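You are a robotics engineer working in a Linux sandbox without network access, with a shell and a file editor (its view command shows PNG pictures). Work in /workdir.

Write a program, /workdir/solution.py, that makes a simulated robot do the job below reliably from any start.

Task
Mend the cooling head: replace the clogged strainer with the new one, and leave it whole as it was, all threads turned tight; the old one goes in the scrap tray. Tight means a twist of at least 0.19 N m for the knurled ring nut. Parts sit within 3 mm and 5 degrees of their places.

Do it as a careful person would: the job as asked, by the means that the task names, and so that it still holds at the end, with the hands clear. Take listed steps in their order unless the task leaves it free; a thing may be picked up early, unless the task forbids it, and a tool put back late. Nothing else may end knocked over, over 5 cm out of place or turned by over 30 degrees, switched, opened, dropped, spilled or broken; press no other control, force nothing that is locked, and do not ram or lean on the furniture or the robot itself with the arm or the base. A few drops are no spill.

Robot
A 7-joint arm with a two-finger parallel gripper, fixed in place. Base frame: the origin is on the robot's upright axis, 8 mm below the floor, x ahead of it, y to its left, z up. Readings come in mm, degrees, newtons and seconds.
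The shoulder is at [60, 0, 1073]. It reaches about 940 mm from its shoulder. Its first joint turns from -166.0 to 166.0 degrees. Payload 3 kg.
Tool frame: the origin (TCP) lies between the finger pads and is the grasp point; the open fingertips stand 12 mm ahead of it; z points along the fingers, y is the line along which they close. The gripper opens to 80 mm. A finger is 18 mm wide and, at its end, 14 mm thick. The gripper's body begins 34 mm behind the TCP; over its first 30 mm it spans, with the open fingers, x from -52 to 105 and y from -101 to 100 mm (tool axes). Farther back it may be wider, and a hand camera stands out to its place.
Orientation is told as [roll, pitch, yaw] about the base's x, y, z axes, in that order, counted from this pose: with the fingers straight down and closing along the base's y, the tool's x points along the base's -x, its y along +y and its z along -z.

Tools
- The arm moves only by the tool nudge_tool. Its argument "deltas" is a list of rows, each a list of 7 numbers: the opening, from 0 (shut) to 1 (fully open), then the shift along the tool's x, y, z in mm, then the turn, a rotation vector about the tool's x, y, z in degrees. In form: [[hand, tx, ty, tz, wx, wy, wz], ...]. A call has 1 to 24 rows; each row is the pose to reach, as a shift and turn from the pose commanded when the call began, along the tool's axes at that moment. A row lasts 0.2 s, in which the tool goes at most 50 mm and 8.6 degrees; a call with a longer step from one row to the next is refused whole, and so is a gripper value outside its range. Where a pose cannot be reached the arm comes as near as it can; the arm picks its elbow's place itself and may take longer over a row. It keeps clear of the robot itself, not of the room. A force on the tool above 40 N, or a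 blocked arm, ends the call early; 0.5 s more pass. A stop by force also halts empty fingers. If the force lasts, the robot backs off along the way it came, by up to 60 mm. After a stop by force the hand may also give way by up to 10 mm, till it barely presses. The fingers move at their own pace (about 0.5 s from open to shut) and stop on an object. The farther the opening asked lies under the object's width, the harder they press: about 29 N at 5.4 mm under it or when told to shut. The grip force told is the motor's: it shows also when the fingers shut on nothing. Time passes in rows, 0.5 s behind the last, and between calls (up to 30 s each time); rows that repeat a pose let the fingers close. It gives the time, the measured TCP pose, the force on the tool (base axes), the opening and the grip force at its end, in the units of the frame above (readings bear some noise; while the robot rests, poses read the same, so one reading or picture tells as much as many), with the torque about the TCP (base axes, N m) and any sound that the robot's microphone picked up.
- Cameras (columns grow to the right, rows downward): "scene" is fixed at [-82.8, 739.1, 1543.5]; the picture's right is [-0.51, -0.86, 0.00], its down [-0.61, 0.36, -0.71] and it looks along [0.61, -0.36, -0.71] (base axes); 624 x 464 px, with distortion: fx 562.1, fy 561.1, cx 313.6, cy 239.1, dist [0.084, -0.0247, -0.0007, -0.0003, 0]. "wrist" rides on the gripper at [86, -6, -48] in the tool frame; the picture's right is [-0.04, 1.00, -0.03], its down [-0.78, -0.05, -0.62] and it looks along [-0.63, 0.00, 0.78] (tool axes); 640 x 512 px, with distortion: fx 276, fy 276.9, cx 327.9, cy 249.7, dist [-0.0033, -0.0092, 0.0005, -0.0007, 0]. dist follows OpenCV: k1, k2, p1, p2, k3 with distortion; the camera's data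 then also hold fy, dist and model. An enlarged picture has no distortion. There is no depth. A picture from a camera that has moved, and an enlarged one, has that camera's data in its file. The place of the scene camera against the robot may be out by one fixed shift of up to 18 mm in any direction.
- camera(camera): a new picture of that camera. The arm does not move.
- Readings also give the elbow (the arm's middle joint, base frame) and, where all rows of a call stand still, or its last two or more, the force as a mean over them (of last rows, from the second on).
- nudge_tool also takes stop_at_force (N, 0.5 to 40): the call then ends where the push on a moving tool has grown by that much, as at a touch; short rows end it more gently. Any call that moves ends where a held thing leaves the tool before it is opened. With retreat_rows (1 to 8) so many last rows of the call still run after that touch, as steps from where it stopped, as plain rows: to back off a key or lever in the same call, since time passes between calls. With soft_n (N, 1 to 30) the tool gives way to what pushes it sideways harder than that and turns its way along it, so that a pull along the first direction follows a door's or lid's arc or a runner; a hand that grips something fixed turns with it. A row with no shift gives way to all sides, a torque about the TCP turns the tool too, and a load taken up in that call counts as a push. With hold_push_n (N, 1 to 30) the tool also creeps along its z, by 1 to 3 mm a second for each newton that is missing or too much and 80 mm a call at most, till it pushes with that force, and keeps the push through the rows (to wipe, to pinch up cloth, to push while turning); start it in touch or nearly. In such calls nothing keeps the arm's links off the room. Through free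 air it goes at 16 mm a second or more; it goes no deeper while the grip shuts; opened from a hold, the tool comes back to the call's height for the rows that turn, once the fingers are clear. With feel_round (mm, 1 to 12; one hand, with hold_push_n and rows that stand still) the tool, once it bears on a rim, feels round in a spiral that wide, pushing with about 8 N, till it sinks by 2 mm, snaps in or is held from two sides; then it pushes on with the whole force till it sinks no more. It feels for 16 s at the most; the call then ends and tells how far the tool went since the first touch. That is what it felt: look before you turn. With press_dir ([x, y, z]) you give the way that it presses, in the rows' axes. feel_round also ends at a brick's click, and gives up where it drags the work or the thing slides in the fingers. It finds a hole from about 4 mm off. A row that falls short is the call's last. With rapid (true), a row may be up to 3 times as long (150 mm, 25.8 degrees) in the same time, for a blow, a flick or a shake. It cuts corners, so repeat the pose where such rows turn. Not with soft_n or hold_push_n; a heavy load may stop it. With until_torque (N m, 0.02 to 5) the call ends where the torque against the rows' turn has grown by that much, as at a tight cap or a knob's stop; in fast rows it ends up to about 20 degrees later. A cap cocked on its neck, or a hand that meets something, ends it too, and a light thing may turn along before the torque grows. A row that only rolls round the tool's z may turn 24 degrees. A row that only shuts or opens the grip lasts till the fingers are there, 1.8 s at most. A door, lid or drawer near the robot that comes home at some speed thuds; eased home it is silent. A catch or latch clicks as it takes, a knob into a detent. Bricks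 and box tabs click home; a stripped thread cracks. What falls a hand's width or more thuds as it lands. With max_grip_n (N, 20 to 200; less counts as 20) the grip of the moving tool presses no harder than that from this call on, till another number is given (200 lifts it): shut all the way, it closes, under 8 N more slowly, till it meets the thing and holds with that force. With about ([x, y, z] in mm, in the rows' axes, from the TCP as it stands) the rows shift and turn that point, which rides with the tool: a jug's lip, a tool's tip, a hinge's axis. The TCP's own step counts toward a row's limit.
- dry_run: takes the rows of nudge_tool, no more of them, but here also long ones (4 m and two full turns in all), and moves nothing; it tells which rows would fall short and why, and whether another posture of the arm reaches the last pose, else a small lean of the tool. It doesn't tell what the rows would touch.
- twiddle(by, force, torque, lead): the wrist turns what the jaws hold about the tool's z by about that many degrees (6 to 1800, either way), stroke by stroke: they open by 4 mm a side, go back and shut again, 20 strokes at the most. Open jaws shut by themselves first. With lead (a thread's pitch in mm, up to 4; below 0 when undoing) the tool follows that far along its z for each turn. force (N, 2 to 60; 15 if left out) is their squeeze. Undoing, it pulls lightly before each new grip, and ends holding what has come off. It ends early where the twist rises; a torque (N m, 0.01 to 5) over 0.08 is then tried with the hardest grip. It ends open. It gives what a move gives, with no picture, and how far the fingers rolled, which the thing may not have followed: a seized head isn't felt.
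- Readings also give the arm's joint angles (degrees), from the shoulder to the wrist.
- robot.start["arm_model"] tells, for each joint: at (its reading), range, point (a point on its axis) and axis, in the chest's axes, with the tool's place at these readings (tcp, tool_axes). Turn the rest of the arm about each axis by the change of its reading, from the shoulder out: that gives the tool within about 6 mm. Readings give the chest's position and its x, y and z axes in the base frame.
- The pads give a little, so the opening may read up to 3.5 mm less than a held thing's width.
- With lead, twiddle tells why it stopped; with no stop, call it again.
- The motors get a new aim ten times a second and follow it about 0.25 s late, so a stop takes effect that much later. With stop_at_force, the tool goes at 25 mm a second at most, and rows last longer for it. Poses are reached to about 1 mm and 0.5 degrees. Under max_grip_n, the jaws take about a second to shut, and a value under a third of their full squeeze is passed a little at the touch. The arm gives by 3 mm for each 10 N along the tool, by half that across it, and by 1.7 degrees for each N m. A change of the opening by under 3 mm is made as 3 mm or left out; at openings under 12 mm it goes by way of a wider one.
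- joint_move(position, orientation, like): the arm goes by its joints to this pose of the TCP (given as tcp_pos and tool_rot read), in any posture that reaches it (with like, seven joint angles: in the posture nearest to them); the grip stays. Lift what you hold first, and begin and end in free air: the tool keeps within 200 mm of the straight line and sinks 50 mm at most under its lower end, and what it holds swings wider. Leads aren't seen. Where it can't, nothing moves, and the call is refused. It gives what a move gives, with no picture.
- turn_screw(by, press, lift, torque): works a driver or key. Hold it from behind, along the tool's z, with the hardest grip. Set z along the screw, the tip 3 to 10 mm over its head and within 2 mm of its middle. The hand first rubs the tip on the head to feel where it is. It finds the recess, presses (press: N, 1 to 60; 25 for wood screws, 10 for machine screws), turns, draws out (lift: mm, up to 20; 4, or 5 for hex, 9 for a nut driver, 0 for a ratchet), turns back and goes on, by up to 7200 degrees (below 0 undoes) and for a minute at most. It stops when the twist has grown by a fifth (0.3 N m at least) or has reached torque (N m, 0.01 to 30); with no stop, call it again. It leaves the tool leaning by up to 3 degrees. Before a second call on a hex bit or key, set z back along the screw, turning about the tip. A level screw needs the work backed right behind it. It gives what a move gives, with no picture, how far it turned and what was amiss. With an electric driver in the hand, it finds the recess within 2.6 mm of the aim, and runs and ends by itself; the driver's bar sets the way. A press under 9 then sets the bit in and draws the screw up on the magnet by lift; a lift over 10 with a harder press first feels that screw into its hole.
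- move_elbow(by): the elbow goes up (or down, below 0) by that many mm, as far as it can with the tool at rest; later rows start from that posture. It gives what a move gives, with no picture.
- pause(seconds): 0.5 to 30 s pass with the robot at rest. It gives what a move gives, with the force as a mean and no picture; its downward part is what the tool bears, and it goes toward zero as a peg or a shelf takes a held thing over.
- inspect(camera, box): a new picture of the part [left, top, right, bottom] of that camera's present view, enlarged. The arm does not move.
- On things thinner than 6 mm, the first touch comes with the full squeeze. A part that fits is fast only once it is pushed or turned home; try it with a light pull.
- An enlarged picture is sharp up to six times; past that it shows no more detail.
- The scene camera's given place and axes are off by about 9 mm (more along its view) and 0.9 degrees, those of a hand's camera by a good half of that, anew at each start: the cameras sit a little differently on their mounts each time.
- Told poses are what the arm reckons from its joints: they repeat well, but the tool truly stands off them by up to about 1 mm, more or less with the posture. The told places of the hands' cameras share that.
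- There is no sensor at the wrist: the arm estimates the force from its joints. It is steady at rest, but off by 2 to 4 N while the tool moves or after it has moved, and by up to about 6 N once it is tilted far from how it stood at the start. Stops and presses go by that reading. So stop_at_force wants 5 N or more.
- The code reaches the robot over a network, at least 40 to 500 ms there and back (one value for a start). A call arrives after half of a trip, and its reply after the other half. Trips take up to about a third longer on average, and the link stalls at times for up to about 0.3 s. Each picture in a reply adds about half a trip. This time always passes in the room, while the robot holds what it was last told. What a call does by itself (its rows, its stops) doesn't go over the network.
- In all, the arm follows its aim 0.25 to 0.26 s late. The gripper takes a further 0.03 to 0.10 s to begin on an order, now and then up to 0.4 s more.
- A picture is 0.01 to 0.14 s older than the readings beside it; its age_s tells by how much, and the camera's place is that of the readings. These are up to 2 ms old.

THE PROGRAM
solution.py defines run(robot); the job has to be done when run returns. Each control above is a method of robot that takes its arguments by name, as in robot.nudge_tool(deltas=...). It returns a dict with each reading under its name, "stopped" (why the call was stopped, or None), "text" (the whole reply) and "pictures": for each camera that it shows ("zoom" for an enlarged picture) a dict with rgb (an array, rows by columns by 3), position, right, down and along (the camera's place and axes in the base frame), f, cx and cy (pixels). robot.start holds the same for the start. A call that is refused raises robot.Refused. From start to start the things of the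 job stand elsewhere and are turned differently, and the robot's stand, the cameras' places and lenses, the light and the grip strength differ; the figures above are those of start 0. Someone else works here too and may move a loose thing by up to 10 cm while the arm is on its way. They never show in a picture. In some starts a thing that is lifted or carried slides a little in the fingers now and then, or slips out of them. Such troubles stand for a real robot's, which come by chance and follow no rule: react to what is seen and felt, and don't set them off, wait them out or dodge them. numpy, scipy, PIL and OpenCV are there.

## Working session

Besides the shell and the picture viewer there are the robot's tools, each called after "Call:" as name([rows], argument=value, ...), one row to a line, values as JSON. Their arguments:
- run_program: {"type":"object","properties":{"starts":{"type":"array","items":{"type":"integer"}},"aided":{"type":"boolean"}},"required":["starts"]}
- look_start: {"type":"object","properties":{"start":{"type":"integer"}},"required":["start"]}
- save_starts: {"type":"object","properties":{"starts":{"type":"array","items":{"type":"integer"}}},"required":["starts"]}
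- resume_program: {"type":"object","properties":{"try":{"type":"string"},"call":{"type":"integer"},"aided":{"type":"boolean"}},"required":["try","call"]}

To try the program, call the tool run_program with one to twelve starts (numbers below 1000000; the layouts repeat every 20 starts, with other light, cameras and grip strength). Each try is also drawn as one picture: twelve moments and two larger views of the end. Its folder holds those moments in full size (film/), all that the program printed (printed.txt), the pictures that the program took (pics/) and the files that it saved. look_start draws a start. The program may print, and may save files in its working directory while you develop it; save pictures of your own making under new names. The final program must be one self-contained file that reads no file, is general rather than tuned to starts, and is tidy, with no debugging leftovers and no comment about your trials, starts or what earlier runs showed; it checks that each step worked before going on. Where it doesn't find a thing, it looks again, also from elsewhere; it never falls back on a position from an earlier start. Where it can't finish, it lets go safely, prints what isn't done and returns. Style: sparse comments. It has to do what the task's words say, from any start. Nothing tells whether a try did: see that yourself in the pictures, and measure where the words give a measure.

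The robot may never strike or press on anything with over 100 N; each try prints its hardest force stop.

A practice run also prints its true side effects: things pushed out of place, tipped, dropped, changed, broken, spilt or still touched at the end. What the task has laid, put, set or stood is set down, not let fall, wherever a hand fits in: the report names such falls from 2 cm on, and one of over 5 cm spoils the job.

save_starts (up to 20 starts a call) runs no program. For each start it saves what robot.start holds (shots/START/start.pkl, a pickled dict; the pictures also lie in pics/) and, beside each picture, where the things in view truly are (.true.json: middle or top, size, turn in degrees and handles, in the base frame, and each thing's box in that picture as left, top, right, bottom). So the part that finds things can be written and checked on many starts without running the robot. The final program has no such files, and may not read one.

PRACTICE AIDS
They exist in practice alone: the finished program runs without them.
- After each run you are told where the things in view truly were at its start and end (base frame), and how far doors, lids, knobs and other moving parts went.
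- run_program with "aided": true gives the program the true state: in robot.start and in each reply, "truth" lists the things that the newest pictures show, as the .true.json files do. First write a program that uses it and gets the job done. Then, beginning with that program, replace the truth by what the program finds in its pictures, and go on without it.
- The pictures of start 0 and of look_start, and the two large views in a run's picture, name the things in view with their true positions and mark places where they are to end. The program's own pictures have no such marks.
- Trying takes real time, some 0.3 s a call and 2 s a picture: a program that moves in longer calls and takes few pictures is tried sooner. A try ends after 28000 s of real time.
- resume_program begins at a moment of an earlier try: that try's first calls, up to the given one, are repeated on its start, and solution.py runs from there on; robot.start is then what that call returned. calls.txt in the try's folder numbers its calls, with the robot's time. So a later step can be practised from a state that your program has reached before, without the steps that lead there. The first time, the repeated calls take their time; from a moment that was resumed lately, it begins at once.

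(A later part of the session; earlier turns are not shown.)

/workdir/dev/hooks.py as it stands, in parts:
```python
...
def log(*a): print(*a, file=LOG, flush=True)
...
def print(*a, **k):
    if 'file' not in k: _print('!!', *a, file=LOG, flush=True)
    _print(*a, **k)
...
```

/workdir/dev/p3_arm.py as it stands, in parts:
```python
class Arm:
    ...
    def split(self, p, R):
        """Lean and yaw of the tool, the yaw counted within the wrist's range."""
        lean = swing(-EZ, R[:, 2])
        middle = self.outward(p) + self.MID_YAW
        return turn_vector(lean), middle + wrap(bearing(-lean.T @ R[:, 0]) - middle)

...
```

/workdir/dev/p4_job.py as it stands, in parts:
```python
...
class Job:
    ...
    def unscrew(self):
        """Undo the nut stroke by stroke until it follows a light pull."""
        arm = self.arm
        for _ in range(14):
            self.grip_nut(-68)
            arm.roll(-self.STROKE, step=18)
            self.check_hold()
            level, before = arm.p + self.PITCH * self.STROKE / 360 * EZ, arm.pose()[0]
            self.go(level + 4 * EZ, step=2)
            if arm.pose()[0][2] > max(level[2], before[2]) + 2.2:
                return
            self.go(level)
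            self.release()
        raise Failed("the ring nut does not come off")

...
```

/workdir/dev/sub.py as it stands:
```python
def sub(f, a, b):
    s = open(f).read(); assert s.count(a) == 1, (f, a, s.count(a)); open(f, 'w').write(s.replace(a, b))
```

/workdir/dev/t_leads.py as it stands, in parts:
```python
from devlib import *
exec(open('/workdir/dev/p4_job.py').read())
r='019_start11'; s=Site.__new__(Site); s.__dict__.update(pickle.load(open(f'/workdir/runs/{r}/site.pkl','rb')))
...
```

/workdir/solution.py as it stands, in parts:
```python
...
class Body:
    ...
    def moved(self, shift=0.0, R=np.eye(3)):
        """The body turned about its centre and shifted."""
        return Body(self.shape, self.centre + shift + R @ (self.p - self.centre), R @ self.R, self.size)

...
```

Call:
run_program(starts=[132,133,134,135,136,137,138,139,140,141,142,143])

```text
start 132: the program ran to its end; ended at 494 s after 264 calls; force stops 0; side effects: none; picture: runs/033_start132/film.png
truly, at the start (base frame, mm): new strainer middle [620.0, -363.0, 736.0], turned 93.0 degrees; water cap middle [617.0, -216.0, 819.0], turned -99.0 degrees; knurled ring nut middle [617.0, -216.0, 799.0], turned -99.0 degrees; scrap tray top [502.0, -412.0, 724.0], turned -19.0 degrees
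truly, at the end (base frame, mm): water cap middle [617.0, -216.0, 819.0], turned -99.0 degrees; knurled ring nut middle [617.0, -216.0, 799.0], turned -87.0 degrees; clogged strainer middle [502.0, -412.0, 739.0], turned -99.0 degrees; scrap tray top [503.0, -412.0, 724.0], turned -19.0 degrees; scrap tray middle [503.0, -412.0, 733.0], turned -19.0 degrees; brown mailer tuck flap middle [738.0, -259.0, 721.0], turned to -0.0 degrees (shut 90.0, open 0.0)
truly, parts that move: brown mailer tuck flap turns from 90 (shut) to 0 (open) degrees: -0 at the start, -0 to -0 on the way, -0 at the end; brown mailer lid turns from 90 (shut) to 0 (open) degrees: -0 at the start, -0 to -0 on the way, -0 at the end; brown mailer right lid wing turns from 90 (shut) to 0 (open) degrees: 0 at the start, 0 to 0 on the way, 0 at the end; brown mailer left lid wing turns from 90 (shut) to 0 (open) degrees: 0 at the start, 0 to 0 on the way, 0 at the end; brown mailer back wall turns from 90 (shut) to 0 (open) degrees: -0 at the start, -0 to -0 on the way, -0 at the end; brown mailer right back ear turns from 90 (shut) to 0 (open) degrees: 0 at the start, 0 to 0 on the way, 0 at the end; brown mailer left back ear turns from 90 (shut) to 0 (open) degrees: 0 at the start, 0 to 0 on the way, 0 at the end; brown mailer right outer wall turns from 90 (shut) to 0 (open) degrees: -0 at the start, -0 to -0 on the way, -0 at the end
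Done: the new strainer is in, the head is closed and tight, the old strainer is in the tray.

start 133: the program ran to its end; ended at 507 s after 284 calls; force stops 0; side effects: none; picture: runs/033_start133/film.png
truly, at the start (base frame, mm): new strainer middle [397.0, -484.0, 728.0], turned 126.0 degrees; water cap middle [441.0, -431.0, 811.0], turned -127.0 degrees; knurled ring nut middle [441.0, -431.0, 791.0], turned -127.0 degrees; scrap tray top [298.0, -620.0, 716.0], turned -129.0 degrees
truly, at the end (base frame, mm): water cap middle [441.0, -431.0, 811.0], turned -127.0 degrees; knurled ring nut middle [441.0, -431.0, 791.0], turned -115.0 degrees; clogged strainer middle [299.0, -620.0, 732.0], turned -128.0 degrees; scrap tray top [298.0, -620.0, 716.0], turned -129.0 degrees; scrap tray middle [298.0, -620.0, 725.0], turned -129.0 degrees; brown mailer tuck flap middle [557.0, -575.0, 713.0], turned to -0.0 degrees (shut 90.0, open 0.0)
truly, parts that move: brown mailer tuck flap turns from 90 (shut) to 0 (open) degrees: -0 at the start, -0 to -0 on the way, -0 at the end; brown mailer right lid wing turns from 90 (shut) to 0 (open) degrees: 0 at the start, 0 to 0 on the way, 0 at the end; brown mailer lid turns from 90 (shut) to 0 (open) degrees: -0 at the start, -0 to -0 on the way, -0 at the end; brown mailer left lid wing turns from 90 (shut) to 0 (open) degrees: 0 at the start, 0 to 0 on the way, 0 at the end; brown mailer right back ear turns from 90 (shut) to 0 (open) degrees: 0 at the start, 0 to 0 on the way, 0 at the end; brown mailer back wall turns from 90 (shut) to 0 (open) degrees: -0 at the start, -0 to -0 on the way, -0 at the end; brown mailer left back ear turns from 90 (shut) to 0 (open) degrees: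 0 at the start, 0 to 0 on the way, 0 at the end; brown mailer right outer wall turns from 90 (shut) to 0 (open) degrees: -0 at the start, -0 to -0 on the way, -0 at the end
Done: the new strainer is in, the head is closed and tight, the old strainer is in the tray.

start 134: the program ran to its end; ended at 545 s after 350 calls; force stops 0; side effects: none; picture: runs/033_start134/film.png
truly, at the start (base frame, mm): new strainer middle [606.0, 191.0, 728.0], turned -111.0 degrees; water cap middle [568.0, 357.0, 811.0], turned -42.0 degrees; knurled ring nut middle [568.0, 357.0, 790.0], turned -42.0 degrees; scrap tray top [699.0, 160.0, 715.0], turned -117.0 degrees
truly, at the end (base frame, mm): water cap middle [568.0, 357.0, 811.0], turned -42.0 degrees; knurled ring nut middle [568.0, 357.0, 790.0], turned 3.0 degrees; clogged strainer middle [702.0, 159.0, 731.0], turned -43.0 degrees; scrap tray top [700.0, 160.0, 715.0], turned -117.0 degrees; brown mailer tuck flap middle [669.0, 440.0, 713.0], turned to -0.0 degrees (shut 90.0, open 0.0); scrap tray middle [700.0, 160.0, 725.0], turned -117.0 degrees
truly, parts that move: brown mailer tuck flap turns from 90 (shut) to 0 (open) degrees: -0 at the start, -0 to -0 on the way, -0 at the end; brown mailer lid turns from 90 (shut) to 0 (open) degrees: -0 at the start, -0 to -0 on the way, -0 at the end; brown mailer right lid wing turns from 90 (shut) to 0 (open) degrees: 0 at the start, 0 to 0 on the way, 0 at the end; brown mailer left lid wing turns from 90 (shut) to 0 (open) degrees: 0 at the start, 0 to 0 on the way, 0 at the end; brown mailer back wall turns from 90 (shut) to 0 (open) degrees: -0 at the start, -0 to -0 on the way, -0 at the end; brown mailer right back ear turns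 from 90 (shut) to 0 (open) degrees: 0 at the start, 0 to 0 on the way, 0 at the end; brown mailer left back ear turns from 90 (shut) to 0 (open) degrees: 0 at the start, 0 to 0 on the way, 0 at the end; brown mailer right outer wall turns from 90 (shut) to 0 (open) degrees: -0 at the start, -0 to -0 on the way, -0 at the end
Done: the new strainer is in, the head is closed and tight, the old strainer is in the tray.

start 135: the program ran to its end; ended at 489 s after 263 calls; force stops 0; side effects: none; picture: runs/033_start135/film.png
truly, at the start (base frame, mm): new strainer middle [755.0, 239.0, 745.0], turned 13.0 degrees; water cap middle [681.0, 310.0, 828.0], turned -47.0 degrees; knurled ring nut middle [681.0, 310.0, 807.0], turned -47.0 degrees; scrap tray top [816.0, 133.0, 733.0], turned 140.0 degrees
truly, at the end (base frame, mm): water cap middle [681.0, 310.0, 828.0], turned -46.0 degrees; knurled ring nut middle [681.0, 310.0, 807.0], turned -15.0 degrees; clogged strainer middle [818.0, 136.0, 749.0], turned -33.0 degrees; scrap tray top [816.0, 133.0, 733.0], turned 140.0 degrees; scrap tray middle [816.0, 133.0, 743.0], turned 140.0 degrees; brown mailer tuck flap middle [794.0, 414.0, 731.0], turned to -0.0 degrees (shut 90.0, open 0.0)
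truly, parts that move: brown mailer tuck flap turns from 90 (shut) to 0 (open) degrees: -0 at the start, -0 to -0 on the way, -0 at the end; brown mailer lid turns from 90 (shut) to 0 (open) degrees: -0 at the start, -0 to -0 on the way, -0 at the end; brown mailer left lid wing turns from 90 (shut) to 0 (open) degrees: 0 at the start, 0 to 0 on the way, 0 at the end; brown mailer right lid wing turns from 90 (shut) to 0 (open) degrees: 0 at the start, 0 to 0 on the way, 0 at the end; brown mailer back wall turns from 90 (shut) to 0 (open) degrees: -0 at the start, -0 to -0 on the way, -0 at the end; brown mailer left back ear turns from 90 (shut) to 0 (open) degrees: 0 at the start, 0 to 0 on the way, 0 at the end; brown mailer right back ear turns from 90 (shut) to 0 (open) degrees: 0 at the start, 0 to 0 on the way, 0 at the end; brown mailer right outer wall turns from 90 (shut) to 0 (open) degrees: -0 at the start, -0 to -0 on the way, -0 at the end
Done: the new strainer is in, the head is closed and tight, the old strainer is in the tray.

start 136: the program ran to its end; ended at 475 s after 256 calls; force stops 0; side effects: none; picture: runs/033_start136/film.png
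truly, at the start (base frame, mm): new strainer middle [624.0, 160.0, 742.0], turned 35.0 degrees; water cap middle [597.0, 344.0, 819.0], turned -48.0 degrees; knurled ring nut middle [597.0, 344.0, 800.0], turned -48.0 degrees; scrap tray top [782.0, 123.0, 731.0], turned -47.0 degrees
truly, at the end (base frame, mm): water cap middle [597.0, 344.0, 819.0], turned -48.0 degrees; knurled ring nut middle [597.0, 344.0, 800.0], turned 45.0 degrees; clogged strainer middle [781.0, 126.0, 745.0], turned -51.0 degrees; scrap tray top [782.0, 123.0, 731.0], turned -47.0 degrees; brown mailer tuck flap middle [748.0, 440.0, 728.0], turned to -0.0 degrees (shut 90.0, open 0.0)
truly, parts that move: brown mailer tuck flap turns from 90 (shut) to 0 (open) degrees: -0 at the start, -0 to -0 on the way, -0 at the end; brown mailer right lid wing turns from 90 (shut) to 0 (open) degrees: 0 at the start, 0 to 0 on the way, 0 at the end; brown mailer lid turns from 90 (shut) to 0 (open) degrees: -0 at the start, -0 to -0 on the way, -0 at the end; brown mailer left lid wing turns from 90 (shut) to 0 (open) degrees: 0 at the start, 0 to 0 on the way, 0 at the end; brown mailer back wall turns from 90 (shut) to 0 (open) degrees: -0 at the start, -0 to -0 on the way, -0 at the end; brown mailer right back ear turns from 90 (shut) to 0 (open) degrees: 0 at the start, 0 to 0 on the way, 0 at the end; brown mailer left back ear turns from 90 (shut) to 0 (open) degrees: 0 at the start, 0 to 0 on the way, 0 at the end; brown mailer right outer wall turns from 90 (shut) to 0 (open) degrees: -0 at the start, -0 to -0 on the way, -0 at the end
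Trying again: the ring nut slipped out of the fingers.
Done: the new strainer is in, the head is closed and tight, the old strainer is in the tray.

start 137: the program ran to its end; ended at 511 s after 269 calls; force stops 0; side effects: none; picture: runs/033_start137/film.png
truly, at the start (base frame, mm): new strainer middle [557.0, 290.0, 738.0], turned -24.0 degrees; water cap middle [567.0, 395.0, 822.0], turned -42.0 degrees; knurled ring nut middle [567.0, 395.0, 801.0], turned -42.0 degrees; scrap tray top [674.0, 254.0, 726.0], turned 155.0 degrees
truly, at the end (base frame, mm): water cap middle [567.0, 396.0, 822.0], turned -42.0 degrees; knurled ring nut middle [567.0, 395.0, 801.0], turned -176.0 degrees; clogged strainer middle [675.0, 255.0, 742.0], turned -26.0 degrees; scrap tray top [674.0, 255.0, 726.0], turned 155.0 degrees; scrap tray middle [674.0, 255.0, 736.0], turned 155.0 degrees
truly, parts that move: brown mailer tuck flap turns from 90 (shut) to 0 (open) degrees: -0 at the start, -0 to -0 on the way, -0 at the end; brown mailer right lid wing turns from 90 (shut) to 0 (open) degrees: 0 at the start, 0 to 0 on the way, 0 at the end; brown mailer lid turns from 90 (shut) to 0 (open) degrees: -0 at the start, -0 to -0 on the way, -0 at the end; brown mailer right back ear turns from 90 (shut) to 0 (open) degrees: 0 at the start, 0 to 0 on the way, 0 at the end; brown mailer left lid wing turns from 90 (shut) to 0 (open) degrees: 0 at the start, 0 to 0 on the way, 0 at the end; brown mailer back wall turns from 90 (shut) to 0 (open) degrees: -0 at the start, -0 to -0 on the way, -0 at the end; brown mailer right inner wall turns from 90 (shut) to 0 (open) degrees: 0 at the start, 0 to 0 on the way, 0 at the end; brown mailer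 right wall top turns from 90 (shut) to 0 (open) degrees: 0 at the start, 0 to 0 on the way, 0 at the end
Done: the new strainer is in, the head is closed and tight, the old strainer is in the tray.

start 138: the program ran to its end; ended at 538 s after 268 calls; force stops 0; side effects: none; picture: runs/033_start138/film.png
truly, at the start (base frame, mm): new strainer middle [498.0, 432.0, 728.0], turned -155.0 degrees; water cap middle [575.0, 458.0, 808.0], turned -47.0 degrees; knurled ring nut middle [575.0, 458.0, 788.0], turned -47.0 degrees; scrap tray top [664.0, 273.0, 717.0], turned -90.0 degrees; scrap tray middle [664.0, 273.0, 726.0], turned -90.0 degrees
truly, at the end (base frame, mm): water cap middle [576.0, 458.0, 808.0], turned -47.0 degrees; knurled ring nut middle [575.0, 458.0, 788.0], turned 100.0 degrees; clogged strainer middle [664.0, 272.0, 732.0], turned -49.0 degrees; scrap tray top [665.0, 274.0, 717.0], turned -90.0 degrees; scrap tray middle [665.0, 274.0, 726.0], turned -90.0 degrees; brown mailer tuck flap middle [706.0, 557.0, 714.0], turned to -0.0 degrees (shut 90.0, open 0.0)
truly, parts that move: brown mailer tuck flap turns from 90 (shut) to 0 (open) degrees: -0 at the start, -0 to -0 on the way, -0 at the end; brown mailer lid turns from 90 (shut) to 0 (open) degrees: -0 at the start, -0 to -0 on the way, -0 at the end; brown mailer right lid wing turns from 90 (shut) to 0 (open) degrees: 0 at the start, 0 to 0 on the way, 0 at the end; brown mailer left lid wing turns from 90 (shut) to 0 (open) degrees: 0 at the start, 0 to 0 on the way, 0 at the end; brown mailer back wall turns from 90 (shut) to 0 (open) degrees: -0 at the start, -0 to -0 on the way, -0 at the end; brown mailer right back ear turns from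 90 (shut) to 0 (open) degrees: 0 at the start, 0 to 0 on the way, 0 at the end; brown mailer left back ear turns from 90 (shut) to 0 (open) degrees: 0 at the start, 0 to 0 on the way, 0 at the end; brown mailer right outer wall turns from 90 (shut) to 0 (open) degrees: -0 at the start, -0 to -0 on the way, -0 at the end
Done: the new strainer is in, the head is closed and tight, the old strainer is in the tray.

start 139: the program ran to its end; ended at 441 s after 248 calls; force stops 0; side effects: none; picture: runs/033_start139/film.png
truly, at the start (base frame, mm): new strainer middle [819.0, -46.0, 739.0], turned 128.0 degrees; water cap middle [710.0, 147.0, 817.0], turned -60.0 degrees; knurled ring nut middle [710.0, 147.0, 798.0], turned -60.0 degrees; scrap tray top [716.0, 3.0, 728.0], turned 24.0 degrees
truly, at the end (base frame, mm): water cap middle [710.0, 147.0, 817.0], turned -59.0 degrees; knurled ring nut middle [710.0, 147.0, 798.0], turned -45.0 degrees; clogged strainer middle [716.0, 1.0, 743.0], turned -60.0 degrees; scrap tray top [716.0, 3.0, 728.0], turned 24.0 degrees; scrap tray middle [716.0, 3.0, 738.0], turned 24.0 degrees; brown mailer tuck flap middle [811.0, 216.0, 726.0], turned to -0.0 degrees (shut 90.0, open 0.0)
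truly, parts that move: brown mailer tuck flap turns from 90 (shut) to 0 (open) degrees: -0 at the start, -0 to -0 on the way, -0 at the end; brown mailer lid turns from 90 (shut) to 0 (open) degrees: -0 at the start, -0 to -0 on the way, -0 at the end; brown mailer right lid wing turns from 90 (shut) to 0 (open) degrees: 0 at the start, 0 to 0 on the way, 0 at the end; brown mailer left lid wing turns from 90 (shut) to 0 (open) degrees: 0 at the start, 0 to 0 on the way, 0 at the end; brown mailer back wall turns from 90 (shut) to 0 (open) degrees: -0 at the start, -0 to -0 on the way, -0 at the end; brown mailer left back ear turns from 90 (shut) to 0 (open) degrees: 0 at the start, 0 to 0 on the way, 0 at the end; brown mailer right back ear turns from 90 (shut) to 0 (open) degrees: 0 at the start, 0 to 0 on the way, 0 at the end; brown mailer left outer wall turns from 90 (shut) to 0 (open) degrees: -0 at the start, -0 to -0 on the way, -0 at the end
Done: the new strainer is in, the head is closed and tight, the old strainer is in the tray.

start 140: the program ran to its end; ended at 513 s after 293 calls; force stops 0; side effects: none; picture: runs/033_start140/film.png
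truly, at the start (base frame, mm): new strainer middle [743.0, 298.0, 743.0], turned 171.0 degrees; water cap middle [651.0, 318.0, 821.0], turned -57.0 degrees; knurled ring nut middle [651.0, 318.0, 801.0], turned -57.0 degrees; scrap tray top [685.0, 175.0, 732.0], turned -121.0 degrees
truly, at the end (base frame, mm): water cap middle [650.0, 317.0, 821.0], turned -57.0 degrees; knurled ring nut middle [651.0, 318.0, 801.0], turned -156.0 degrees; clogged strainer middle [682.0, 174.0, 747.0], turned -119.0 degrees; scrap tray top [685.0, 175.0, 732.0], turned -121.0 degrees; scrap tray middle [685.0, 175.0, 741.0], turned -121.0 degrees; brown mailer tuck flap middle [821.0, 394.0, 729.0], turned to -0.0 degrees (shut 90.0, open 0.0)
truly, parts that move: brown mailer tuck flap turns from 90 (shut) to 0 (open) degrees: -0 at the start, -0 to -0 on the way, -0 at the end; brown mailer right lid wing turns from 90 (shut) to 0 (open) degrees: 0 at the start, 0 to 0 on the way, 0 at the end; brown mailer lid turns from 90 (shut) to 0 (open) degrees: -0 at the start, -0 to -0 on the way, -0 at the end; brown mailer left lid wing turns from 90 (shut) to 0 (open) degrees: 0 at the start, 0 to 0 on the way, 0 at the end; brown mailer right back ear turns from 90 (shut) to 0 (open) degrees: 0 at the start, 0 to 0 on the way, 0 at the end; brown mailer back wall turns from 90 (shut) to 0 (open) degrees: -0 at the start, -0 to -0 on the way, -0 at the end; brown mailer left back ear turns from 90 (shut) to 0 (open) degrees: 0 at the start, 0 to 0 on the way, 0 at the end; brown mailer right outer wall turns from 90 (shut) to 0 (open) degrees: -0 at the start, -0 to -0 on the way, -0 at the end
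Done: the new strainer is in, the head is closed and tight, the old strainer is in the tray.

start 141: the program ran to its end; ended at 559 s after 260 calls; force stops 0; side effects: none; picture: runs/033_start141/film.png
truly, at the start (base frame, mm): new strainer middle [596.0, 221.0, 733.0], turned 13.0 degrees; water cap middle [597.0, 340.0, 814.0], turned -46.0 degrees; knurled ring nut middle [597.0, 340.0, 794.0], turned -46.0 degrees; scrap tray top [785.0, 145.0, 721.0], turned -60.0 degrees
truly, at the end (base frame, mm): water cap middle [597.0, 340.0, 814.0], turned -46.0 degrees; knurled ring nut middle [597.0, 340.0, 794.0], turned 168.0 degrees; clogged strainer middle [784.0, 146.0, 736.0], turned -63.0 degrees; scrap tray top [785.0, 146.0, 721.0], turned -60.0 degrees; brown mailer tuck flap middle [702.0, 474.0, 718.0], turned to -0.0 degrees (shut 90.0, open 0.0)
truly, parts that move: brown mailer tuck flap turns from 90 (shut) to 0 (open) degrees: -0 at the start, -0 to -0 on the way, -0 at the end; brown mailer lid turns from 90 (shut) to 0 (open) degrees: -0 at the start, -0 to -0 on the way, -0 at the end; brown mailer left lid wing turns from 90 (shut) to 0 (open) degrees: 0 at the start, 0 to 0 on the way, 0 at the end; brown mailer right lid wing turns from 90 (shut) to 0 (open) degrees: 0 at the start, 0 to 0 on the way, 0 at the end; brown mailer back wall turns from 90 (shut) to 0 (open) degrees: -0 at the start, -0 to -0 on the way, -0 at the end; brown mailer left back ear turns from 90 (shut) to 0 (open) degrees: 0 at the start, 0 to 0 on the way, 0 at the end; brown mailer right back ear turns from 90 (shut) to 0 (open) degrees: 0 at the start, 0 to 0 on the way, 0 at the end; brown mailer right outer wall turns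 from 90 (shut) to 0 (open) degrees: -0 at the start, -0 to -0 on the way, -0 at the end
Done: the new strainer is in, the head is closed and tight, the old strainer is in the tray.

start 142: the program ran to its end; ended at 547 s after 256 calls; force stops 0; side effects: none; picture: runs/033_start142/film.png
truly, at the start (base frame, mm): new strainer middle [659.0, 473.0, 740.0], turned -103.0 degrees; water cap middle [514.0, 510.0, 820.0], turned -32.0 degrees; knurled ring nut middle [514.0, 510.0, 800.0], turned -32.0 degrees; scrap tray top [717.0, 380.0, 728.0], turned -40.0 degrees
truly, at the end (base frame, mm): water cap middle [514.0, 510.0, 820.0], turned -32.0 degrees; knurled ring nut middle [514.0, 510.0, 800.0], turned -56.0 degrees; clogged strainer middle [715.0, 378.0, 744.0], turned -20.0 degrees; scrap tray top [718.0, 381.0, 728.0], turned -40.0 degrees; brown mailer tuck flap middle [582.0, 640.0, 726.0], turned to -0.0 degrees (shut 90.0, open 0.0); scrap tray middle [718.0, 381.0, 738.0], turned -40.0 degrees
truly, parts that move: brown mailer tuck flap turns from 90 (shut) to 0 (open) degrees: -0 at the start, -0 to -0 on the way, -0 at the end; brown mailer lid turns from 90 (shut) to 0 (open) degrees: -0 at the start, -0 to -0 on the way, -0 at the end; brown mailer left lid wing turns from 90 (shut) to 0 (open) degrees: 0 at the start, 0 to 0 on the way, 0 at the end; brown mailer right lid wing turns from 90 (shut) to 0 (open) degrees: 0 at the start, 0 to 0 on the way, 0 at the end; brown mailer back wall turns from 90 (shut) to 0 (open) degrees: -0 at the start, -0 to -0 on the way, -0 at the end; brown mailer left back ear turns from 90 (shut) to 0 (open) degrees: 0 at the start, 0 to 0 on the way, 0 at the end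; brown mailer right back ear turns from 90 (shut) to 0 (open) degrees: 0 at the start, 0 to 0 on the way, 0 at the end; brown mailer left outer wall turns from 90 (shut) to 0 (open) degrees: -0 at the start, -0 to -0 on the way, -0 at the end
Done: the new strainer is in, the head is closed and tight, the old strainer is in the tray.

start 143: the program ran to its end; ended at 450 s after 262 calls; force stops 0; side effects: none; picture: runs/033_start143/film.png
truly, at the start (base frame, mm): new strainer middle [840.0, -66.0, 743.0], turned 79.0 degrees; water cap middle [767.0, 9.0, 823.0], turned -82.0 degrees; knurled ring nut middle [767.0, 9.0, 803.0], turned -82.0 degrees; scrap tray top [757.0, -214.0, 731.0], turned 88.0 degrees
truly, at the end (base frame, mm): water cap middle [767.0, 9.0, 823.0], turned -82.0 degrees; knurled ring nut middle [767.0, 9.0, 803.0], turned 146.0 degrees; clogged strainer middle [757.0, -214.0, 747.0], turned -101.0 degrees; scrap tray top [757.0, -214.0, 731.0], turned 88.0 degrees; scrap tray middle [757.0, -214.0, 741.0], turned 88.0 degrees; brown mailer tuck flap middle [926.0, 41.0, 729.0], turned to -0.0 degrees (shut 90.0, open 0.0)
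truly, parts that move: brown mailer tuck flap turns from 90 (shut) to 0 (open) degrees: -0 at the start, -0 to -0 on the way, -0 at the end; brown mailer lid turns from 90 (shut) to 0 (open) degrees: -0 at the start, -0 to -0 on the way, -0 at the end; brown mailer right lid wing turns from 90 (shut) to 0 (open) degrees: 0 at the start, 0 to 0 on the way, 0 at the end; brown mailer left lid wing turns from 90 (shut) to 0 (open) degrees: 0 at the start, 0 to 0 on the way, 0 at the end; brown mailer back wall turns from 90 (shut) to 0 (open) degrees: -0 at the start, -0 to -0 on the way, -0 at the end; brown mailer right back ear turns from 90 (shut) to 0 (open) degrees: 0 at the start, 0 to 0 on the way, 0 at the end; brown mailer left back ear turns from 90 (shut) to 0 (open) degrees: 0 at the start, 0 to 0 on the way, 0 at the end; brown mailer right outer wall turns from 90 (shut) to 0 (open) degrees: -0 at the start, -0 to -0 on the way, -0 at the end
Done: the new strainer is in, the head is closed and tight, the old strainer is in the tray.
```

```bash
cd /workdir && cat > dev/brief.py <<'E'
import re,sys,glob
for d in sorted(sum([glob.glob(f'/workdir/runs/{p}*') for p in sys.argv[1:]],[])):
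    o=[]; tw=[]
    for l in open(d+'/log.txt').read().split('\n'):
        w=l.split()
        if l.startswith(('> match_held','> match_level','> match_part')):
            if float(w[2])<0.7: o.append(w[1][6]+w[2][2:])
        elif l.startswith('> look_in_hand False'): o.append('BAD')
        elif 'overviews/look' in l: o.append('OV')
        elif 'mount/touch_down' in l and 'stopped' in l: o.append('TD')
        elif 'park/set_down/release' in l: o.append('PARK')
        elif l.startswith('!!'): o.append('!!')
        elif l.startswith('> twist'): tw.append(float(w[2]))
    s=re.sub(r'(p\d\d ){3,}',lambda m:'p*%d '%(len(m.group(0))//4),' '.join(o))
    print(d[-3:],s,'twists',len(tw),'peak',max(tw[-12:],default=0))
E
python3 dev/brief.py 033
```

```text
132 OV OV p05 PARK PARK TD TD TD !! twists 18 peak 0.73
133 OV OV PARK l36 PARK TD TD !! twists 55 peak 0.59
134 OV OV p34 PARK PARK TD TD TD l67 !! twists 84 peak 0.87
135 OV OV PARK p61 PARK TD TD !! twists 21 peak 0.91
136 OV OV !! OV PARK TD OV TD p65 !! twists 16 peak 0.91
137 OV OV PARK PARK TD l03 p*4 OV TD TD !! twists 37 peak 0.7
138 OV OV p*5 PARK PARK TD TD !! twists 25 peak 0.73
139 OV OV PARK PARK TD TD !! twists 18 peak 0.73
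140 OV OV p39 PARK l66 PARK TD l60 TD !! twists 54 peak 0.6
141 OV OV p39 PARK PARK TD l13 p*4 OV TD !! twists 28 peak 0.74
142 OV OV PARK l49 PARK TD TD !! twists 22 peak 0.9
143 OV OV p36 PARK PARK TD TD !! twists 26 peak 0.72
```

```bash
cd /workdir && for s in 133 134 140; do echo -n "$s: "; grep -E '^> (twist|pull_up)|tighten/release' runs/033_start$s/log.txt | awk '{print ($1==">")?$3:"|"}' | sed 's/0\././' | tr '\n' ' '; echo; done; for r in runs/03[013]*; do grep -c 'tighten/release' $r/log.txt; done | tr '\n' ' '
```

```text
133: .04 -.10 | .12 .12 | -.16 .02 .10 .18 .15 .07 .23 .20 .17 .16 .18 .07 .06 .08 .02 False | -.06 .09 .25 .14 .27 .15 .15 .17 .19 .14 .10 .16 .09 .23 .13 .09 .05 .04 False | .13 .40 .41 .43 .29 .24 .16 .17 .17 .22 .16 -.02 .06 .36 .59 .51 .54 .49 True | 
134: -.18 .04 .07 .03 -.02 .10 .14 .08 False | .08 .14 .07 .05 .08 .08 .08 False | .04 .07 | .26 .12 .07 .13 .15 .02 -.01 False | .18 .16 .14 .09 .07 .15 .12 .11 .15 .08 .11 .07 .04 False | .04 .03 .01 .00 -.01 -.03 -.01 False | .07 .11 .08 .04 -.02 .02 .02 False | -.01 .29 .30 .26 .20 .56 .58 .44 .44 .36 .33 .20 .18 .12 -.08 -.06 False | .28 .34 .28 .11 .08 -.05 -.07 False | .31 .29 .20 .17 .19 -.01 .02 .29 .66 .87 True | 
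140: .11 .11 .17 .11 .10 .14 .08 .11 .06 .02 False | .08 -.08 | .10 .12 .08 .03 -.01 -.08 -.00 False | .19 .30 .28 .33 .26 .17 .15 .10 .10 .13 .11 .13 .20 .29 .24 .23 .14 .01 .00 .03 False | .03 -.10 -.03 -.03 .04 .04 .04 False | -.01 -.10 | .12 .60 .43 .54 .48 .43 True | 
7 5 5 6 6 7 8 10 6 6 4 5 9 8 6 7 5 10 5 7 4 4 5 5 10 6 5 5 6 5 7 5 6 6 
```

```bash
cd /workdir/dev && python3 - <<'E'
from sub import sub
sub('p4_job.py','''        for _ in range(14):
            self.nut.body = self.nut.body.moved(''','''        for _ in range(24):
            self.nut.body = self.nut.body.moved(''')
E
./build && cd .. && wc -l solution.py && awk 'length>120' solution.py; grep -nE 'open\(|pickle|truth|hook|import |log\(' solution.py | grep -v 'np\.log'; python3 - <<'E'
import re
L=open('/workdir/solution.py').read().split('\n')
print([l for i,l in enumerate(L) if re.match(r'(def|class) ',l) and (L[i-1] or L[i-2] or not L[i-3])], [i for i,l in enumerate(L) if l!=l.rstrip()])
E
md5sum solution.py; tail -14 solution.py
```

```text
1511 solution.py
2:import heapq
3:import itertools
5:import cv2
6:import numpy as np
7:from scipy.optimize import least_squares
8:from scipy.spatial.transform import Rotation
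[] []
10f3e869b25bd8cb85935cff73b03aa3  solution.py
            arm.move(*self.lookout(self.site.origin, (-120, 0, 330), 0))


def run(robot):
    job = Job(robot)
    steps = job.steps()
    try:
        while steps:
            steps[0][1]()
            steps.pop(0)
        print("Done: the new strainer is in, the head is closed and tight, the old strainer is in the tray.")
    except (Failed, robot.Refused) as trouble:
        print(f"Stopped: {trouble}. Not done: {'; '.join(name for name, _ in steps)}.")
    job.stand_clear()
```

Call:
run_program(starts=[144,145,146,147,148,149,150,151,152,153])

```text
start 144: the program ran to its end; ended at 506 s after 268 calls; force stops 0; side effects: none; picture: runs/034_start144/film.png
truly, at the start (base frame, mm): new strainer middle [602.0, 389.0, 738.0], turned 78.0 degrees; water cap middle [481.0, 425.0, 820.0], turned -41.0 degrees; knurled ring nut middle [481.0, 425.0, 800.0], turned -41.0 degrees; scrap tray top [659.0, 232.0, 727.0], turned -58.0 degrees
truly, at the end (base frame, mm): water cap middle [481.0, 426.0, 820.0], turned -40.0 degrees; knurled ring nut middle [481.0, 425.0, 800.0], turned -153.0 degrees; clogged strainer middle [659.0, 230.0, 742.0], turned -57.0 degrees; scrap tray top [660.0, 232.0, 727.0], turned -58.0 degrees; brown mailer tuck flap middle [598.0, 513.0, 724.0], turned to -0.0 degrees (shut 90.0, open 0.0); scrap tray middle [660.0, 232.0, 736.0], turned -58.0 degrees
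truly, parts that move: brown mailer tuck flap turns from 90 (shut) to 0 (open) degrees: -0 at the start, -0 to -0 on the way, -0 at the end; brown mailer lid turns from 90 (shut) to 0 (open) degrees: -0 at the start, -0 to -0 on the way, -0 at the end; brown mailer right lid wing turns from 90 (shut) to 0 (open) degrees: 0 at the start, 0 to 0 on the way, 0 at the end; brown mailer left lid wing turns from 90 (shut) to 0 (open) degrees: 0 at the start, 0 to 0 on the way, 0 at the end; brown mailer back wall turns from 90 (shut) to 0 (open) degrees: -0 at the start, -0 to -0 on the way, -0 at the end; brown mailer right back ear turns from 90 (shut) to 0 (open) degrees: 0 at the start, 0 to 0 on the way, 0 at the end; brown mailer left back ear turns from 90 (shut) to 0 (open) degrees: 0 at the start, 0 to 0 on the way, 0 at the end; brown mailer right outer wall turns from 90 (shut) to 0 (open) degrees: -0 at the start, -0 to -0 on the way, -0 at the end
Done: the new strainer is in, the head is closed and tight, the old strainer is in the tray.

start 145: the program ran to its end; ended at 461 s after 266 calls; force stops 0; side effects: none; picture: runs/034_start145/film.png
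truly, at the start (base frame, mm): new strainer middle [244.0, 766.0, 745.0], turned 152.0 degrees; water cap middle [165.0, 699.0, 826.0], turned 0.0 degrees; knurled ring nut middle [165.0, 699.0, 806.0], turned 0.0 degrees; scrap tray top [320.0, 646.0, 733.0], turned 154.0 degrees
truly, at the end (base frame, mm): water cap middle [165.0, 699.0, 826.0], turned 0.0 degrees; knurled ring nut middle [165.0, 699.0, 806.0], turned 4.0 degrees; clogged strainer middle [320.0, 640.0, 749.0], turned -1.0 degrees; scrap tray top [320.0, 646.0, 733.0], turned 154.0 degrees; scrap tray middle [320.0, 646.0, 743.0], turned 154.0 degrees; brown mailer tuck flap middle [220.0, 834.0, 731.0], turned to -0.0 degrees (shut 90.0, open 0.0); brown mailer right lid wing middle [106.0, 880.0, 731.0], turned to 0.0 degrees (shut 90.0, open 0.0)
truly, parts that move: brown mailer tuck flap turns from 90 (shut) to 0 (open) degrees: -0 at the start, -0 to -0 on the way, -0 at the end; brown mailer right lid wing turns from 90 (shut) to 0 (open) degrees: 0 at the start, 0 to 0 on the way, 0 at the end; brown mailer lid turns from 90 (shut) to 0 (open) degrees: -0 at the start, -0 to -0 on the way, -0 at the end; brown mailer left lid wing turns from 90 (shut) to 0 (open) degrees: 0 at the start, 0 to 0 on the way, 0 at the end; brown mailer right back ear turns from 90 (shut) to 0 (open) degrees: 0 at the start, 0 to 0 on the way, 0 at the end; brown mailer back wall turns from 90 (shut) to 0 (open) degrees: -0 at the start, -0 to -0 on the way, -0 at the end; brown mailer left back ear turns from 90 (shut) to 0 (open) degrees: 0 at the start, 0 to 0 on the way, 0 at the end; brown mailer right outer wall turns from 90 (shut) to 0 (open) degrees: -0 at the start, -0 to -0 on the way, -0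 at the end
Done: the new strainer is in, the head is closed and tight, the old strainer is in the tray.

start 146: the program ran to its end; ended at 525 s after 269 calls; force stops 0; side effects: none; picture: runs/034_start146/film.png
truly, at the start (base frame, mm): new strainer middle [531.0, 419.0, 732.0], turned 152.0 degrees; water cap middle [524.0, 539.0, 812.0], turned -39.0 degrees; knurled ring nut middle [524.0, 539.0, 792.0], turned -39.0 degrees; scrap tray top [690.0, 346.0, 721.0], turned 144.0 degrees
truly, at the end (base frame, mm): water cap middle [524.0, 539.0, 812.0], turned -39.0 degrees; knurled ring nut middle [524.0, 539.0, 792.0], turned 30.0 degrees; clogged strainer middle [688.0, 346.0, 736.0], turned -40.0 degrees; scrap tray top [690.0, 347.0, 721.0], turned 144.0 degrees; scrap tray middle [690.0, 347.0, 731.0], turned 144.0 degrees
truly, parts that move: brown mailer tuck flap turns from 90 (shut) to 0 (open) degrees: -0 at the start, -0 to -0 on the way, -0 at the end; brown mailer left lid wing turns from 90 (shut) to 0 (open) degrees: 0 at the start, 0 to 0 on the way, 0 at the end; brown mailer lid turns from 90 (shut) to 0 (open) degrees: -0 at the start, -0 to -0 on the way, -0 at the end; brown mailer left back ear turns from 90 (shut) to 0 (open) degrees: 0 at the start, 0 to 0 on the way, 0 at the end; brown mailer right lid wing turns from 90 (shut) to 0 (open) degrees: 0 at the start, 0 to 0 on the way, 0 at the end; brown mailer back wall turns from 90 (shut) to 0 (open) degrees: -0 at the start, -0 to -0 on the way, -0 at the end; brown mailer left wall top turns from 90 (shut) to 0 (open) degrees: 0 at the start, 0 to 0 on the way, 0 at the end; brown mailer left inner wall turns from 90 (shut) to 0 (open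) degrees: 0 at the start, 0 to 0 on the way, 0 at the end
Done: the new strainer is in, the head is closed and tight, the old strainer is in the tray.

start 147: the program ran to its end; ended at 492 s after 273 calls; force stops 0; side effects: none; picture: runs/034_start147/film.png
truly, at the start (base frame, mm): new strainer middle [562.0, 205.0, 733.0], turned 19.0 degrees; water cap middle [638.0, 247.0, 814.0], turned -52.0 degrees; knurled ring nut middle [638.0, 247.0, 794.0], turned -52.0 degrees; scrap tray top [777.0, 32.0, 721.0], turned -35.0 degrees; scrap tray middle [777.0, 32.0, 730.0], turned -35.0 degrees
truly, at the end (base frame, mm): water cap middle [637.0, 248.0, 814.0], turned -52.0 degrees; knurled ring nut middle [638.0, 247.0, 794.0], turned -26.0 degrees; clogged strainer middle [779.0, 33.0, 736.0], turned -53.0 degrees; scrap tray top [778.0, 32.0, 721.0], turned -35.0 degrees; scrap tray middle [778.0, 32.0, 730.0], turned -35.0 degrees
truly, parts that move: brown mailer tuck flap turns from 90 (shut) to 0 (open) degrees: -0 at the start, -0 to -0 on the way, -0 at the end; brown mailer lid turns from 90 (shut) to 0 (open) degrees: -0 at the start, -0 to -0 on the way, -0 at the end; brown mailer right lid wing turns from 90 (shut) to 0 (open) degrees: 0 at the start, 0 to 0 on the way, 0 at the end; brown mailer left lid wing turns from 90 (shut) to 0 (open) degrees: 0 at the start, 0 to 0 on the way, 0 at the end; brown mailer back wall turns from 90 (shut) to 0 (open) degrees: -0 at the start, -0 to -0 on the way, -0 at the end; brown mailer right back ear turns from 90 (shut) to 0 (open) degrees: 0 at the start, 0 to 0 on the way, 0 at the end; brown mailer left back ear turns from 90 (shut) to 0 (open) degrees: 0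 at the start, 0 to 0 on the way, 0 at the end; brown mailer right outer wall turns from 90 (shut) to 0 (open) degrees: -0 at the start, -0 to -0 on the way, -0 at the end
Done: the new strainer is in, the head is closed and tight, the old strainer is in the tray.

start 148: the program ran to its end; ended at 438 s after 262 calls; force stops 0; side effects: none; picture: runs/034_start148/film.png
truly, at the start (base frame, mm): new strainer middle [753.0, 318.0, 735.0], turned -12.0 degrees; water cap middle [619.0, 394.0, 813.0], turned -42.0 degrees; knurled ring nut middle [619.0, 394.0, 793.0], turned -42.0 degrees; scrap tray top [800.0, 221.0, 724.0], turned -34.0 degrees
truly, at the end (base frame, mm): water cap middle [619.0, 394.0, 813.0], turned -42.0 degrees; knurled ring nut middle [619.0, 394.0, 793.0], turned 31.0 degrees; clogged strainer middle [800.0, 221.0, 739.0], turned -44.0 degrees; scrap tray top [800.0, 222.0, 724.0], turned -34.0 degrees; brown mailer tuck flap middle [689.0, 502.0, 722.0], turned to -0.0 degrees (shut 90.0, open 0.0); scrap tray middle [800.0, 222.0, 734.0], turned -34.0 degrees
truly, parts that move: brown mailer tuck flap turns from 90 (shut) to 0 (open) degrees: -0 at the start, -0 to -0 on the way, -0 at the end; brown mailer lid turns from 90 (shut) to 0 (open) degrees: -0 at the start, -0 to -0 on the way, -0 at the end; brown mailer left lid wing turns from 90 (shut) to 0 (open) degrees: 0 at the start, 0 to 0 on the way, 0 at the end; brown mailer right lid wing turns from 90 (shut) to 0 (open) degrees: 0 at the start, 0 to 0 on the way, 0 at the end; brown mailer back wall turns from 90 (shut) to 0 (open) degrees: -0 at the start, -0 to -0 on the way, -0 at the end; brown mailer left back ear turns from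 90 (shut) to 0 (open) degrees: 0 at the start, 0 to 0 on the way, 0 at the end; brown mailer right back ear turns from 90 (shut) to 0 (open) degrees: 0 at the start, 0 to 0 on the way, 0 at the end; brown mailer left outer wall turns from 90 (shut) to 0 (open) degrees: -0 at the start, -0 to -0 on the way, -0 at the end
Done: the new strainer is in, the head is closed and tight, the old strainer is in the tray.

start 149: the program ran to its end; ended at 622 s after 305 calls; force stops 0; side effects: none; picture: runs/034_start149/film.png
truly, at the start (base frame, mm): new strainer middle [494.0, 301.0, 734.0], turned 153.0 degrees; water cap middle [475.0, 434.0, 816.0], turned -32.0 degrees; knurled ring nut middle [475.0, 434.0, 796.0], turned -32.0 degrees; scrap tray top [626.0, 292.0, 722.0], turned 149.0 degrees; scrap tray middle [626.0, 292.0, 732.0], turned 149.0 degrees; brown mailer tuck flap middle [567.0, 560.0, 720.0], turned to -0.0 degrees (shut 90.0, open 0.0)
truly, at the end (base frame, mm): water cap middle [475.0, 434.0, 816.0], turned -34.0 degrees; knurled ring nut middle [475.0, 434.0, 796.0], turned -44.0 degrees; clogged strainer middle [626.0, 291.0, 738.0], turned -19.0 degrees; scrap tray top [627.0, 292.0, 722.0], turned 149.0 degrees; scrap tray middle [627.0, 292.0, 732.0], turned 149.0 degrees; brown mailer tuck flap middle [567.0, 560.0, 720.0], turned to -0.0 degrees (shut 90.0, open 0.0)
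truly, parts that move: brown mailer tuck flap turns from 90 (shut) to 0 (open) degrees: -0 at the start, -0 to -0 on the way, -0 at the end; brown mailer lid turns from 90 (shut) to 0 (open) degrees: -0 at the start, -0 to -0 on the way, -0 at the end; brown mailer right lid wing turns from 90 (shut) to 0 (open) degrees: 0 at the start, 0 to 0 on the way, 0 at the end; brown mailer left lid wing turns from 90 (shut) to 0 (open) degrees: 0 at the start, 0 to 0 on the way, 0 at the end; brown mailer back wall turns from 90 (shut) to 0 (open) degrees: -0 at the start, -0 to -0 on the way, -0 at the end; brown mailer right back ear turns from 90 (shut) to 0 (open) degrees: 0 at the start, 0 to 0 on the way, 0 at the end; brown mailer left back ear turns from 90 (shut) to 0 (open) degrees: 0 at the start, 0 to 0 on the way, 0 at the end; brown mailer right outer wall turns from 90 (shut) to 0 (open) degrees: -0 at the start, -0 to -0 on the way, -0 at the end
Trying again: the cap slipped out of the fingers.
Done: the new strainer is in, the head is closed and tight, the old strainer is in the tray.

start 150: the program ran to its end; ended at 497 s after 279 calls; force stops 0; side effects: none; picture: runs/034_start150/film.png
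truly, at the start (base frame, mm): new strainer middle [647.0, 205.0, 741.0], turned -113.0 degrees; water cap middle [667.0, 327.0, 825.0], turned -54.0 degrees; knurled ring nut middle [667.0, 327.0, 804.0], turned -54.0 degrees; scrap tray top [703.0, 134.0, 729.0], turned 113.0 degrees; scrap tray middle [703.0, 134.0, 739.0], turned 113.0 degrees
truly, at the end (base frame, mm): water cap middle [668.0, 327.0, 825.0], turned -54.0 degrees; knurled ring nut middle [667.0, 327.0, 804.0], turned 164.0 degrees; clogged strainer middle [703.0, 132.0, 745.0], turned -69.0 degrees; scrap tray top [704.0, 134.0, 729.0], turned 113.0 degrees; scrap tray middle [704.0, 134.0, 739.0], turned 113.0 degrees
truly, parts that move: brown mailer tuck flap turns from 90 (shut) to 0 (open) degrees: -0 at the start, -0 to -0 on the way, -0 at the end; brown mailer right lid wing turns from 90 (shut) to 0 (open) degrees: 0 at the start, 0 to 0 on the way, 0 at the end; brown mailer lid turns from 90 (shut) to 0 (open) degrees: -0 at the start, -0 to -0 on the way, -0 at the end; brown mailer left lid wing turns from 90 (shut) to 0 (open) degrees: 0 at the start, 0 to 0 on the way, 0 at the end; brown mailer back wall turns from 90 (shut) to 0 (open) degrees: -0 at the start, -0 to -0 on the way, -0 at the end; brown mailer right back ear turns from 90 (shut) to 0 (open) degrees: 0 at the start, 0 to 0 on the way, 0 at the end; brown mailer left back ear turns from 90 (shut) to 0 (open) degrees: 0 at the start, 0 to 0 on the way, 0 at the end; brown mailer left outer wall turns from 90 (shut) to 0 (open) degrees: -0 at the start, -0 to -0 on the way, -0 at the end
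Done: the new strainer is in, the head is closed and tight, the old strainer is in the tray.

start 151: the program ran to its end; ended at 519 s after 246 calls; force stops 0; side effects: none; picture: runs/034_start151/film.png
truly, at the start (base frame, mm): new strainer middle [618.0, 374.0, 739.0], turned -8.0 degrees; water cap middle [537.0, 437.0, 818.0], turned -42.0 degrees; knurled ring nut middle [537.0, 437.0, 798.0], turned -42.0 degrees; scrap tray top [641.0, 265.0, 727.0], turned -65.0 degrees; scrap tray middle [641.0, 265.0, 737.0], turned -65.0 degrees
truly, at the end (base frame, mm): water cap middle [537.0, 437.0, 818.0], turned -42.0 degrees; knurled ring nut middle [537.0, 437.0, 798.0], turned -137.0 degrees; clogged strainer middle [643.0, 264.0, 743.0], turned -56.0 degrees; scrap tray top [642.0, 265.0, 727.0], turned -65.0 degrees; scrap tray middle [642.0, 265.0, 737.0], turned -65.0 degrees; brown mailer tuck flap middle [596.0, 551.0, 725.0], turned to -0.0 degrees (shut 90.0, open 0.0)
truly, parts that move: brown mailer tuck flap turns from 90 (shut) to 0 (open) degrees: -0 at the start, -0 to -0 on the way, -0 at the end; brown mailer left lid wing turns from 90 (shut) to 0 (open) degrees: 0 at the start, 0 to 0 on the way, 0 at the end; brown mailer lid turns from 90 (shut) to 0 (open) degrees: -0 at the start, -0 to -0 on the way, -0 at the end; brown mailer right lid wing turns from 90 (shut) to 0 (open) degrees: 0 at the start, 0 to 0 on the way, 0 at the end; brown mailer back wall turns from 90 (shut) to 0 (open) degrees: -0 at the start, -0 to -0 on the way, -0 at the end; brown mailer left back ear turns from 90 (shut) to 0 (open) degrees: 0 at the start, 0 to 0 on the way, 0 at the end; brown mailer right back ear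 turns from 90 (shut) to 0 (open) degrees: 0 at the start, 0 to 0 on the way, 0 at the end; brown mailer left outer wall turns from 90 (shut) to 0 (open) degrees: -0 at the start, -0 to -0 on the way, -0 at the end
Done: the new strainer is in, the head is closed and tight, the old strainer is in the tray.

start 152: the program ran to its end; ended at 599 s after 338 calls; force stops 0; side effects: none; picture: runs/034_start152/film.png
truly, at the start (base frame, mm): new strainer middle [620.0, -363.0, 736.0], turned 93.0 degrees; water cap middle [617.0, -216.0, 819.0], turned -99.0 degrees; knurled ring nut middle [617.0, -216.0, 799.0], turned -99.0 degrees; scrap tray top [502.0, -412.0, 724.0], turned -19.0 degrees; scrap tray middle [502.0, -412.0, 733.0], turned -19.0 degrees
truly, at the end (base frame, mm): water cap middle [617.0, -216.0, 819.0], turned -99.0 degrees; knurled ring nut middle [617.0, -216.0, 799.0], turned -87.0 degrees; clogged strainer middle [502.0, -412.0, 739.0], turned -101.0 degrees; scrap tray top [503.0, -412.0, 724.0], turned -19.0 degrees; scrap tray middle [503.0, -412.0, 733.0], turned -19.0 degrees; brown mailer tuck flap middle [738.0, -259.0, 721.0], turned to -0.0 degrees (shut 90.0, open 0.0)
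truly, parts that move: brown mailer tuck flap turns from 90 (shut) to 0 (open) degrees: -0 at the start, -0 to -0 on the way, -0 at the end; brown mailer lid turns from 90 (shut) to 0 (open) degrees: -0 at the start, -0 to -0 on the way, -0 at the end; brown mailer right lid wing turns from 90 (shut) to 0 (open) degrees: 0 at the start, 0 to 0 on the way, 0 at the end; brown mailer left lid wing turns from 90 (shut) to 0 (open) degrees: 0 at the start, 0 to 0 on the way, 0 at the end; brown mailer back wall turns from 90 (shut) to 0 (open) degrees: -0 at the start, -0 to -0 on the way, -0 at the end; brown mailer right back ear turns from 90 (shut) to 0 (open) degrees: 0 at the start, 0 to 0 on the way, 0 at the end; brown mailer left back ear turns from 90 (shut) to 0 (open) degrees: 0 at the start, 0 to 0 on the way, 0 at the end; brown mailer right outer wall turns from 90 (shut) to 0 (open) degrees: -0 at the start, -0 to -0 on the way, -0 at the end
Trying again: the strainer came out with the cap.
Trying again: the arm was stopped on its way.
Done: the new strainer is in, the head is closed and tight, the old strainer is in the tray.

start 153: the program ran to its end; ended at 480 s after 261 calls; force stops 0; side effects: none; picture: runs/034_start153/film.png
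truly, at the start (base frame, mm): new strainer middle [397.0, -485.0, 728.0], turned 126.0 degrees; water cap middle [441.0, -431.0, 811.0], turned -127.0 degrees; knurled ring nut middle [441.0, -431.0, 791.0], turned -127.0 degrees; scrap tray top [297.0, -620.0, 716.0], turned -129.0 degrees; scrap tray middle [297.0, -620.0, 725.0], turned -129.0 degrees
truly, at the end (base frame, mm): water cap middle [441.0, -431.0, 811.0], turned -128.0 degrees; knurled ring nut middle [441.0, -431.0, 791.0], turned -115.0 degrees; clogged strainer middle [296.0, -622.0, 732.0], turned -129.0 degrees; scrap tray top [298.0, -621.0, 716.0], turned -129.0 degrees; scrap tray middle [298.0, -621.0, 725.0], turned -129.0 degrees; brown mailer tuck flap middle [557.0, -576.0, 713.0], turned to -0.0 degrees (shut 90.0, open 0.0)
truly, parts that move: brown mailer tuck flap turns from 90 (shut) to 0 (open) degrees: -0 at the start, -0 to -0 on the way, -0 at the end; brown mailer right lid wing turns from 90 (shut) to 0 (open) degrees: 0 at the start, 0 to 0 on the way, 0 at the end; brown mailer lid turns from 90 (shut) to 0 (open) degrees: -0 at the start, -0 to -0 on the way, -0 at the end; brown mailer left lid wing turns from 90 (shut) to 0 (open) degrees: 0 at the start, 0 to 0 on the way, 0 at the end; brown mailer right back ear turns from 90 (shut) to 0 (open) degrees: 0 at the start, 0 to 0 on the way, 0 at the end; brown mailer back wall turns from 90 (shut) to 0 (open) degrees: -0 at the start, -0 to -0 on the way, -0 at the end; brown mailer left back ear turns from 90 (shut) to 0 (open) degrees: 0 at the start, 0 to 0 on the way, 0 at the end; brown mailer right outer wall turns from 90 (shut) to 0 (open) degrees: -0 at the start, -0 to -0 on the way, -0 at the end
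Done: the new strainer is in, the head is closed and tight, the old strainer is in the tray.
```

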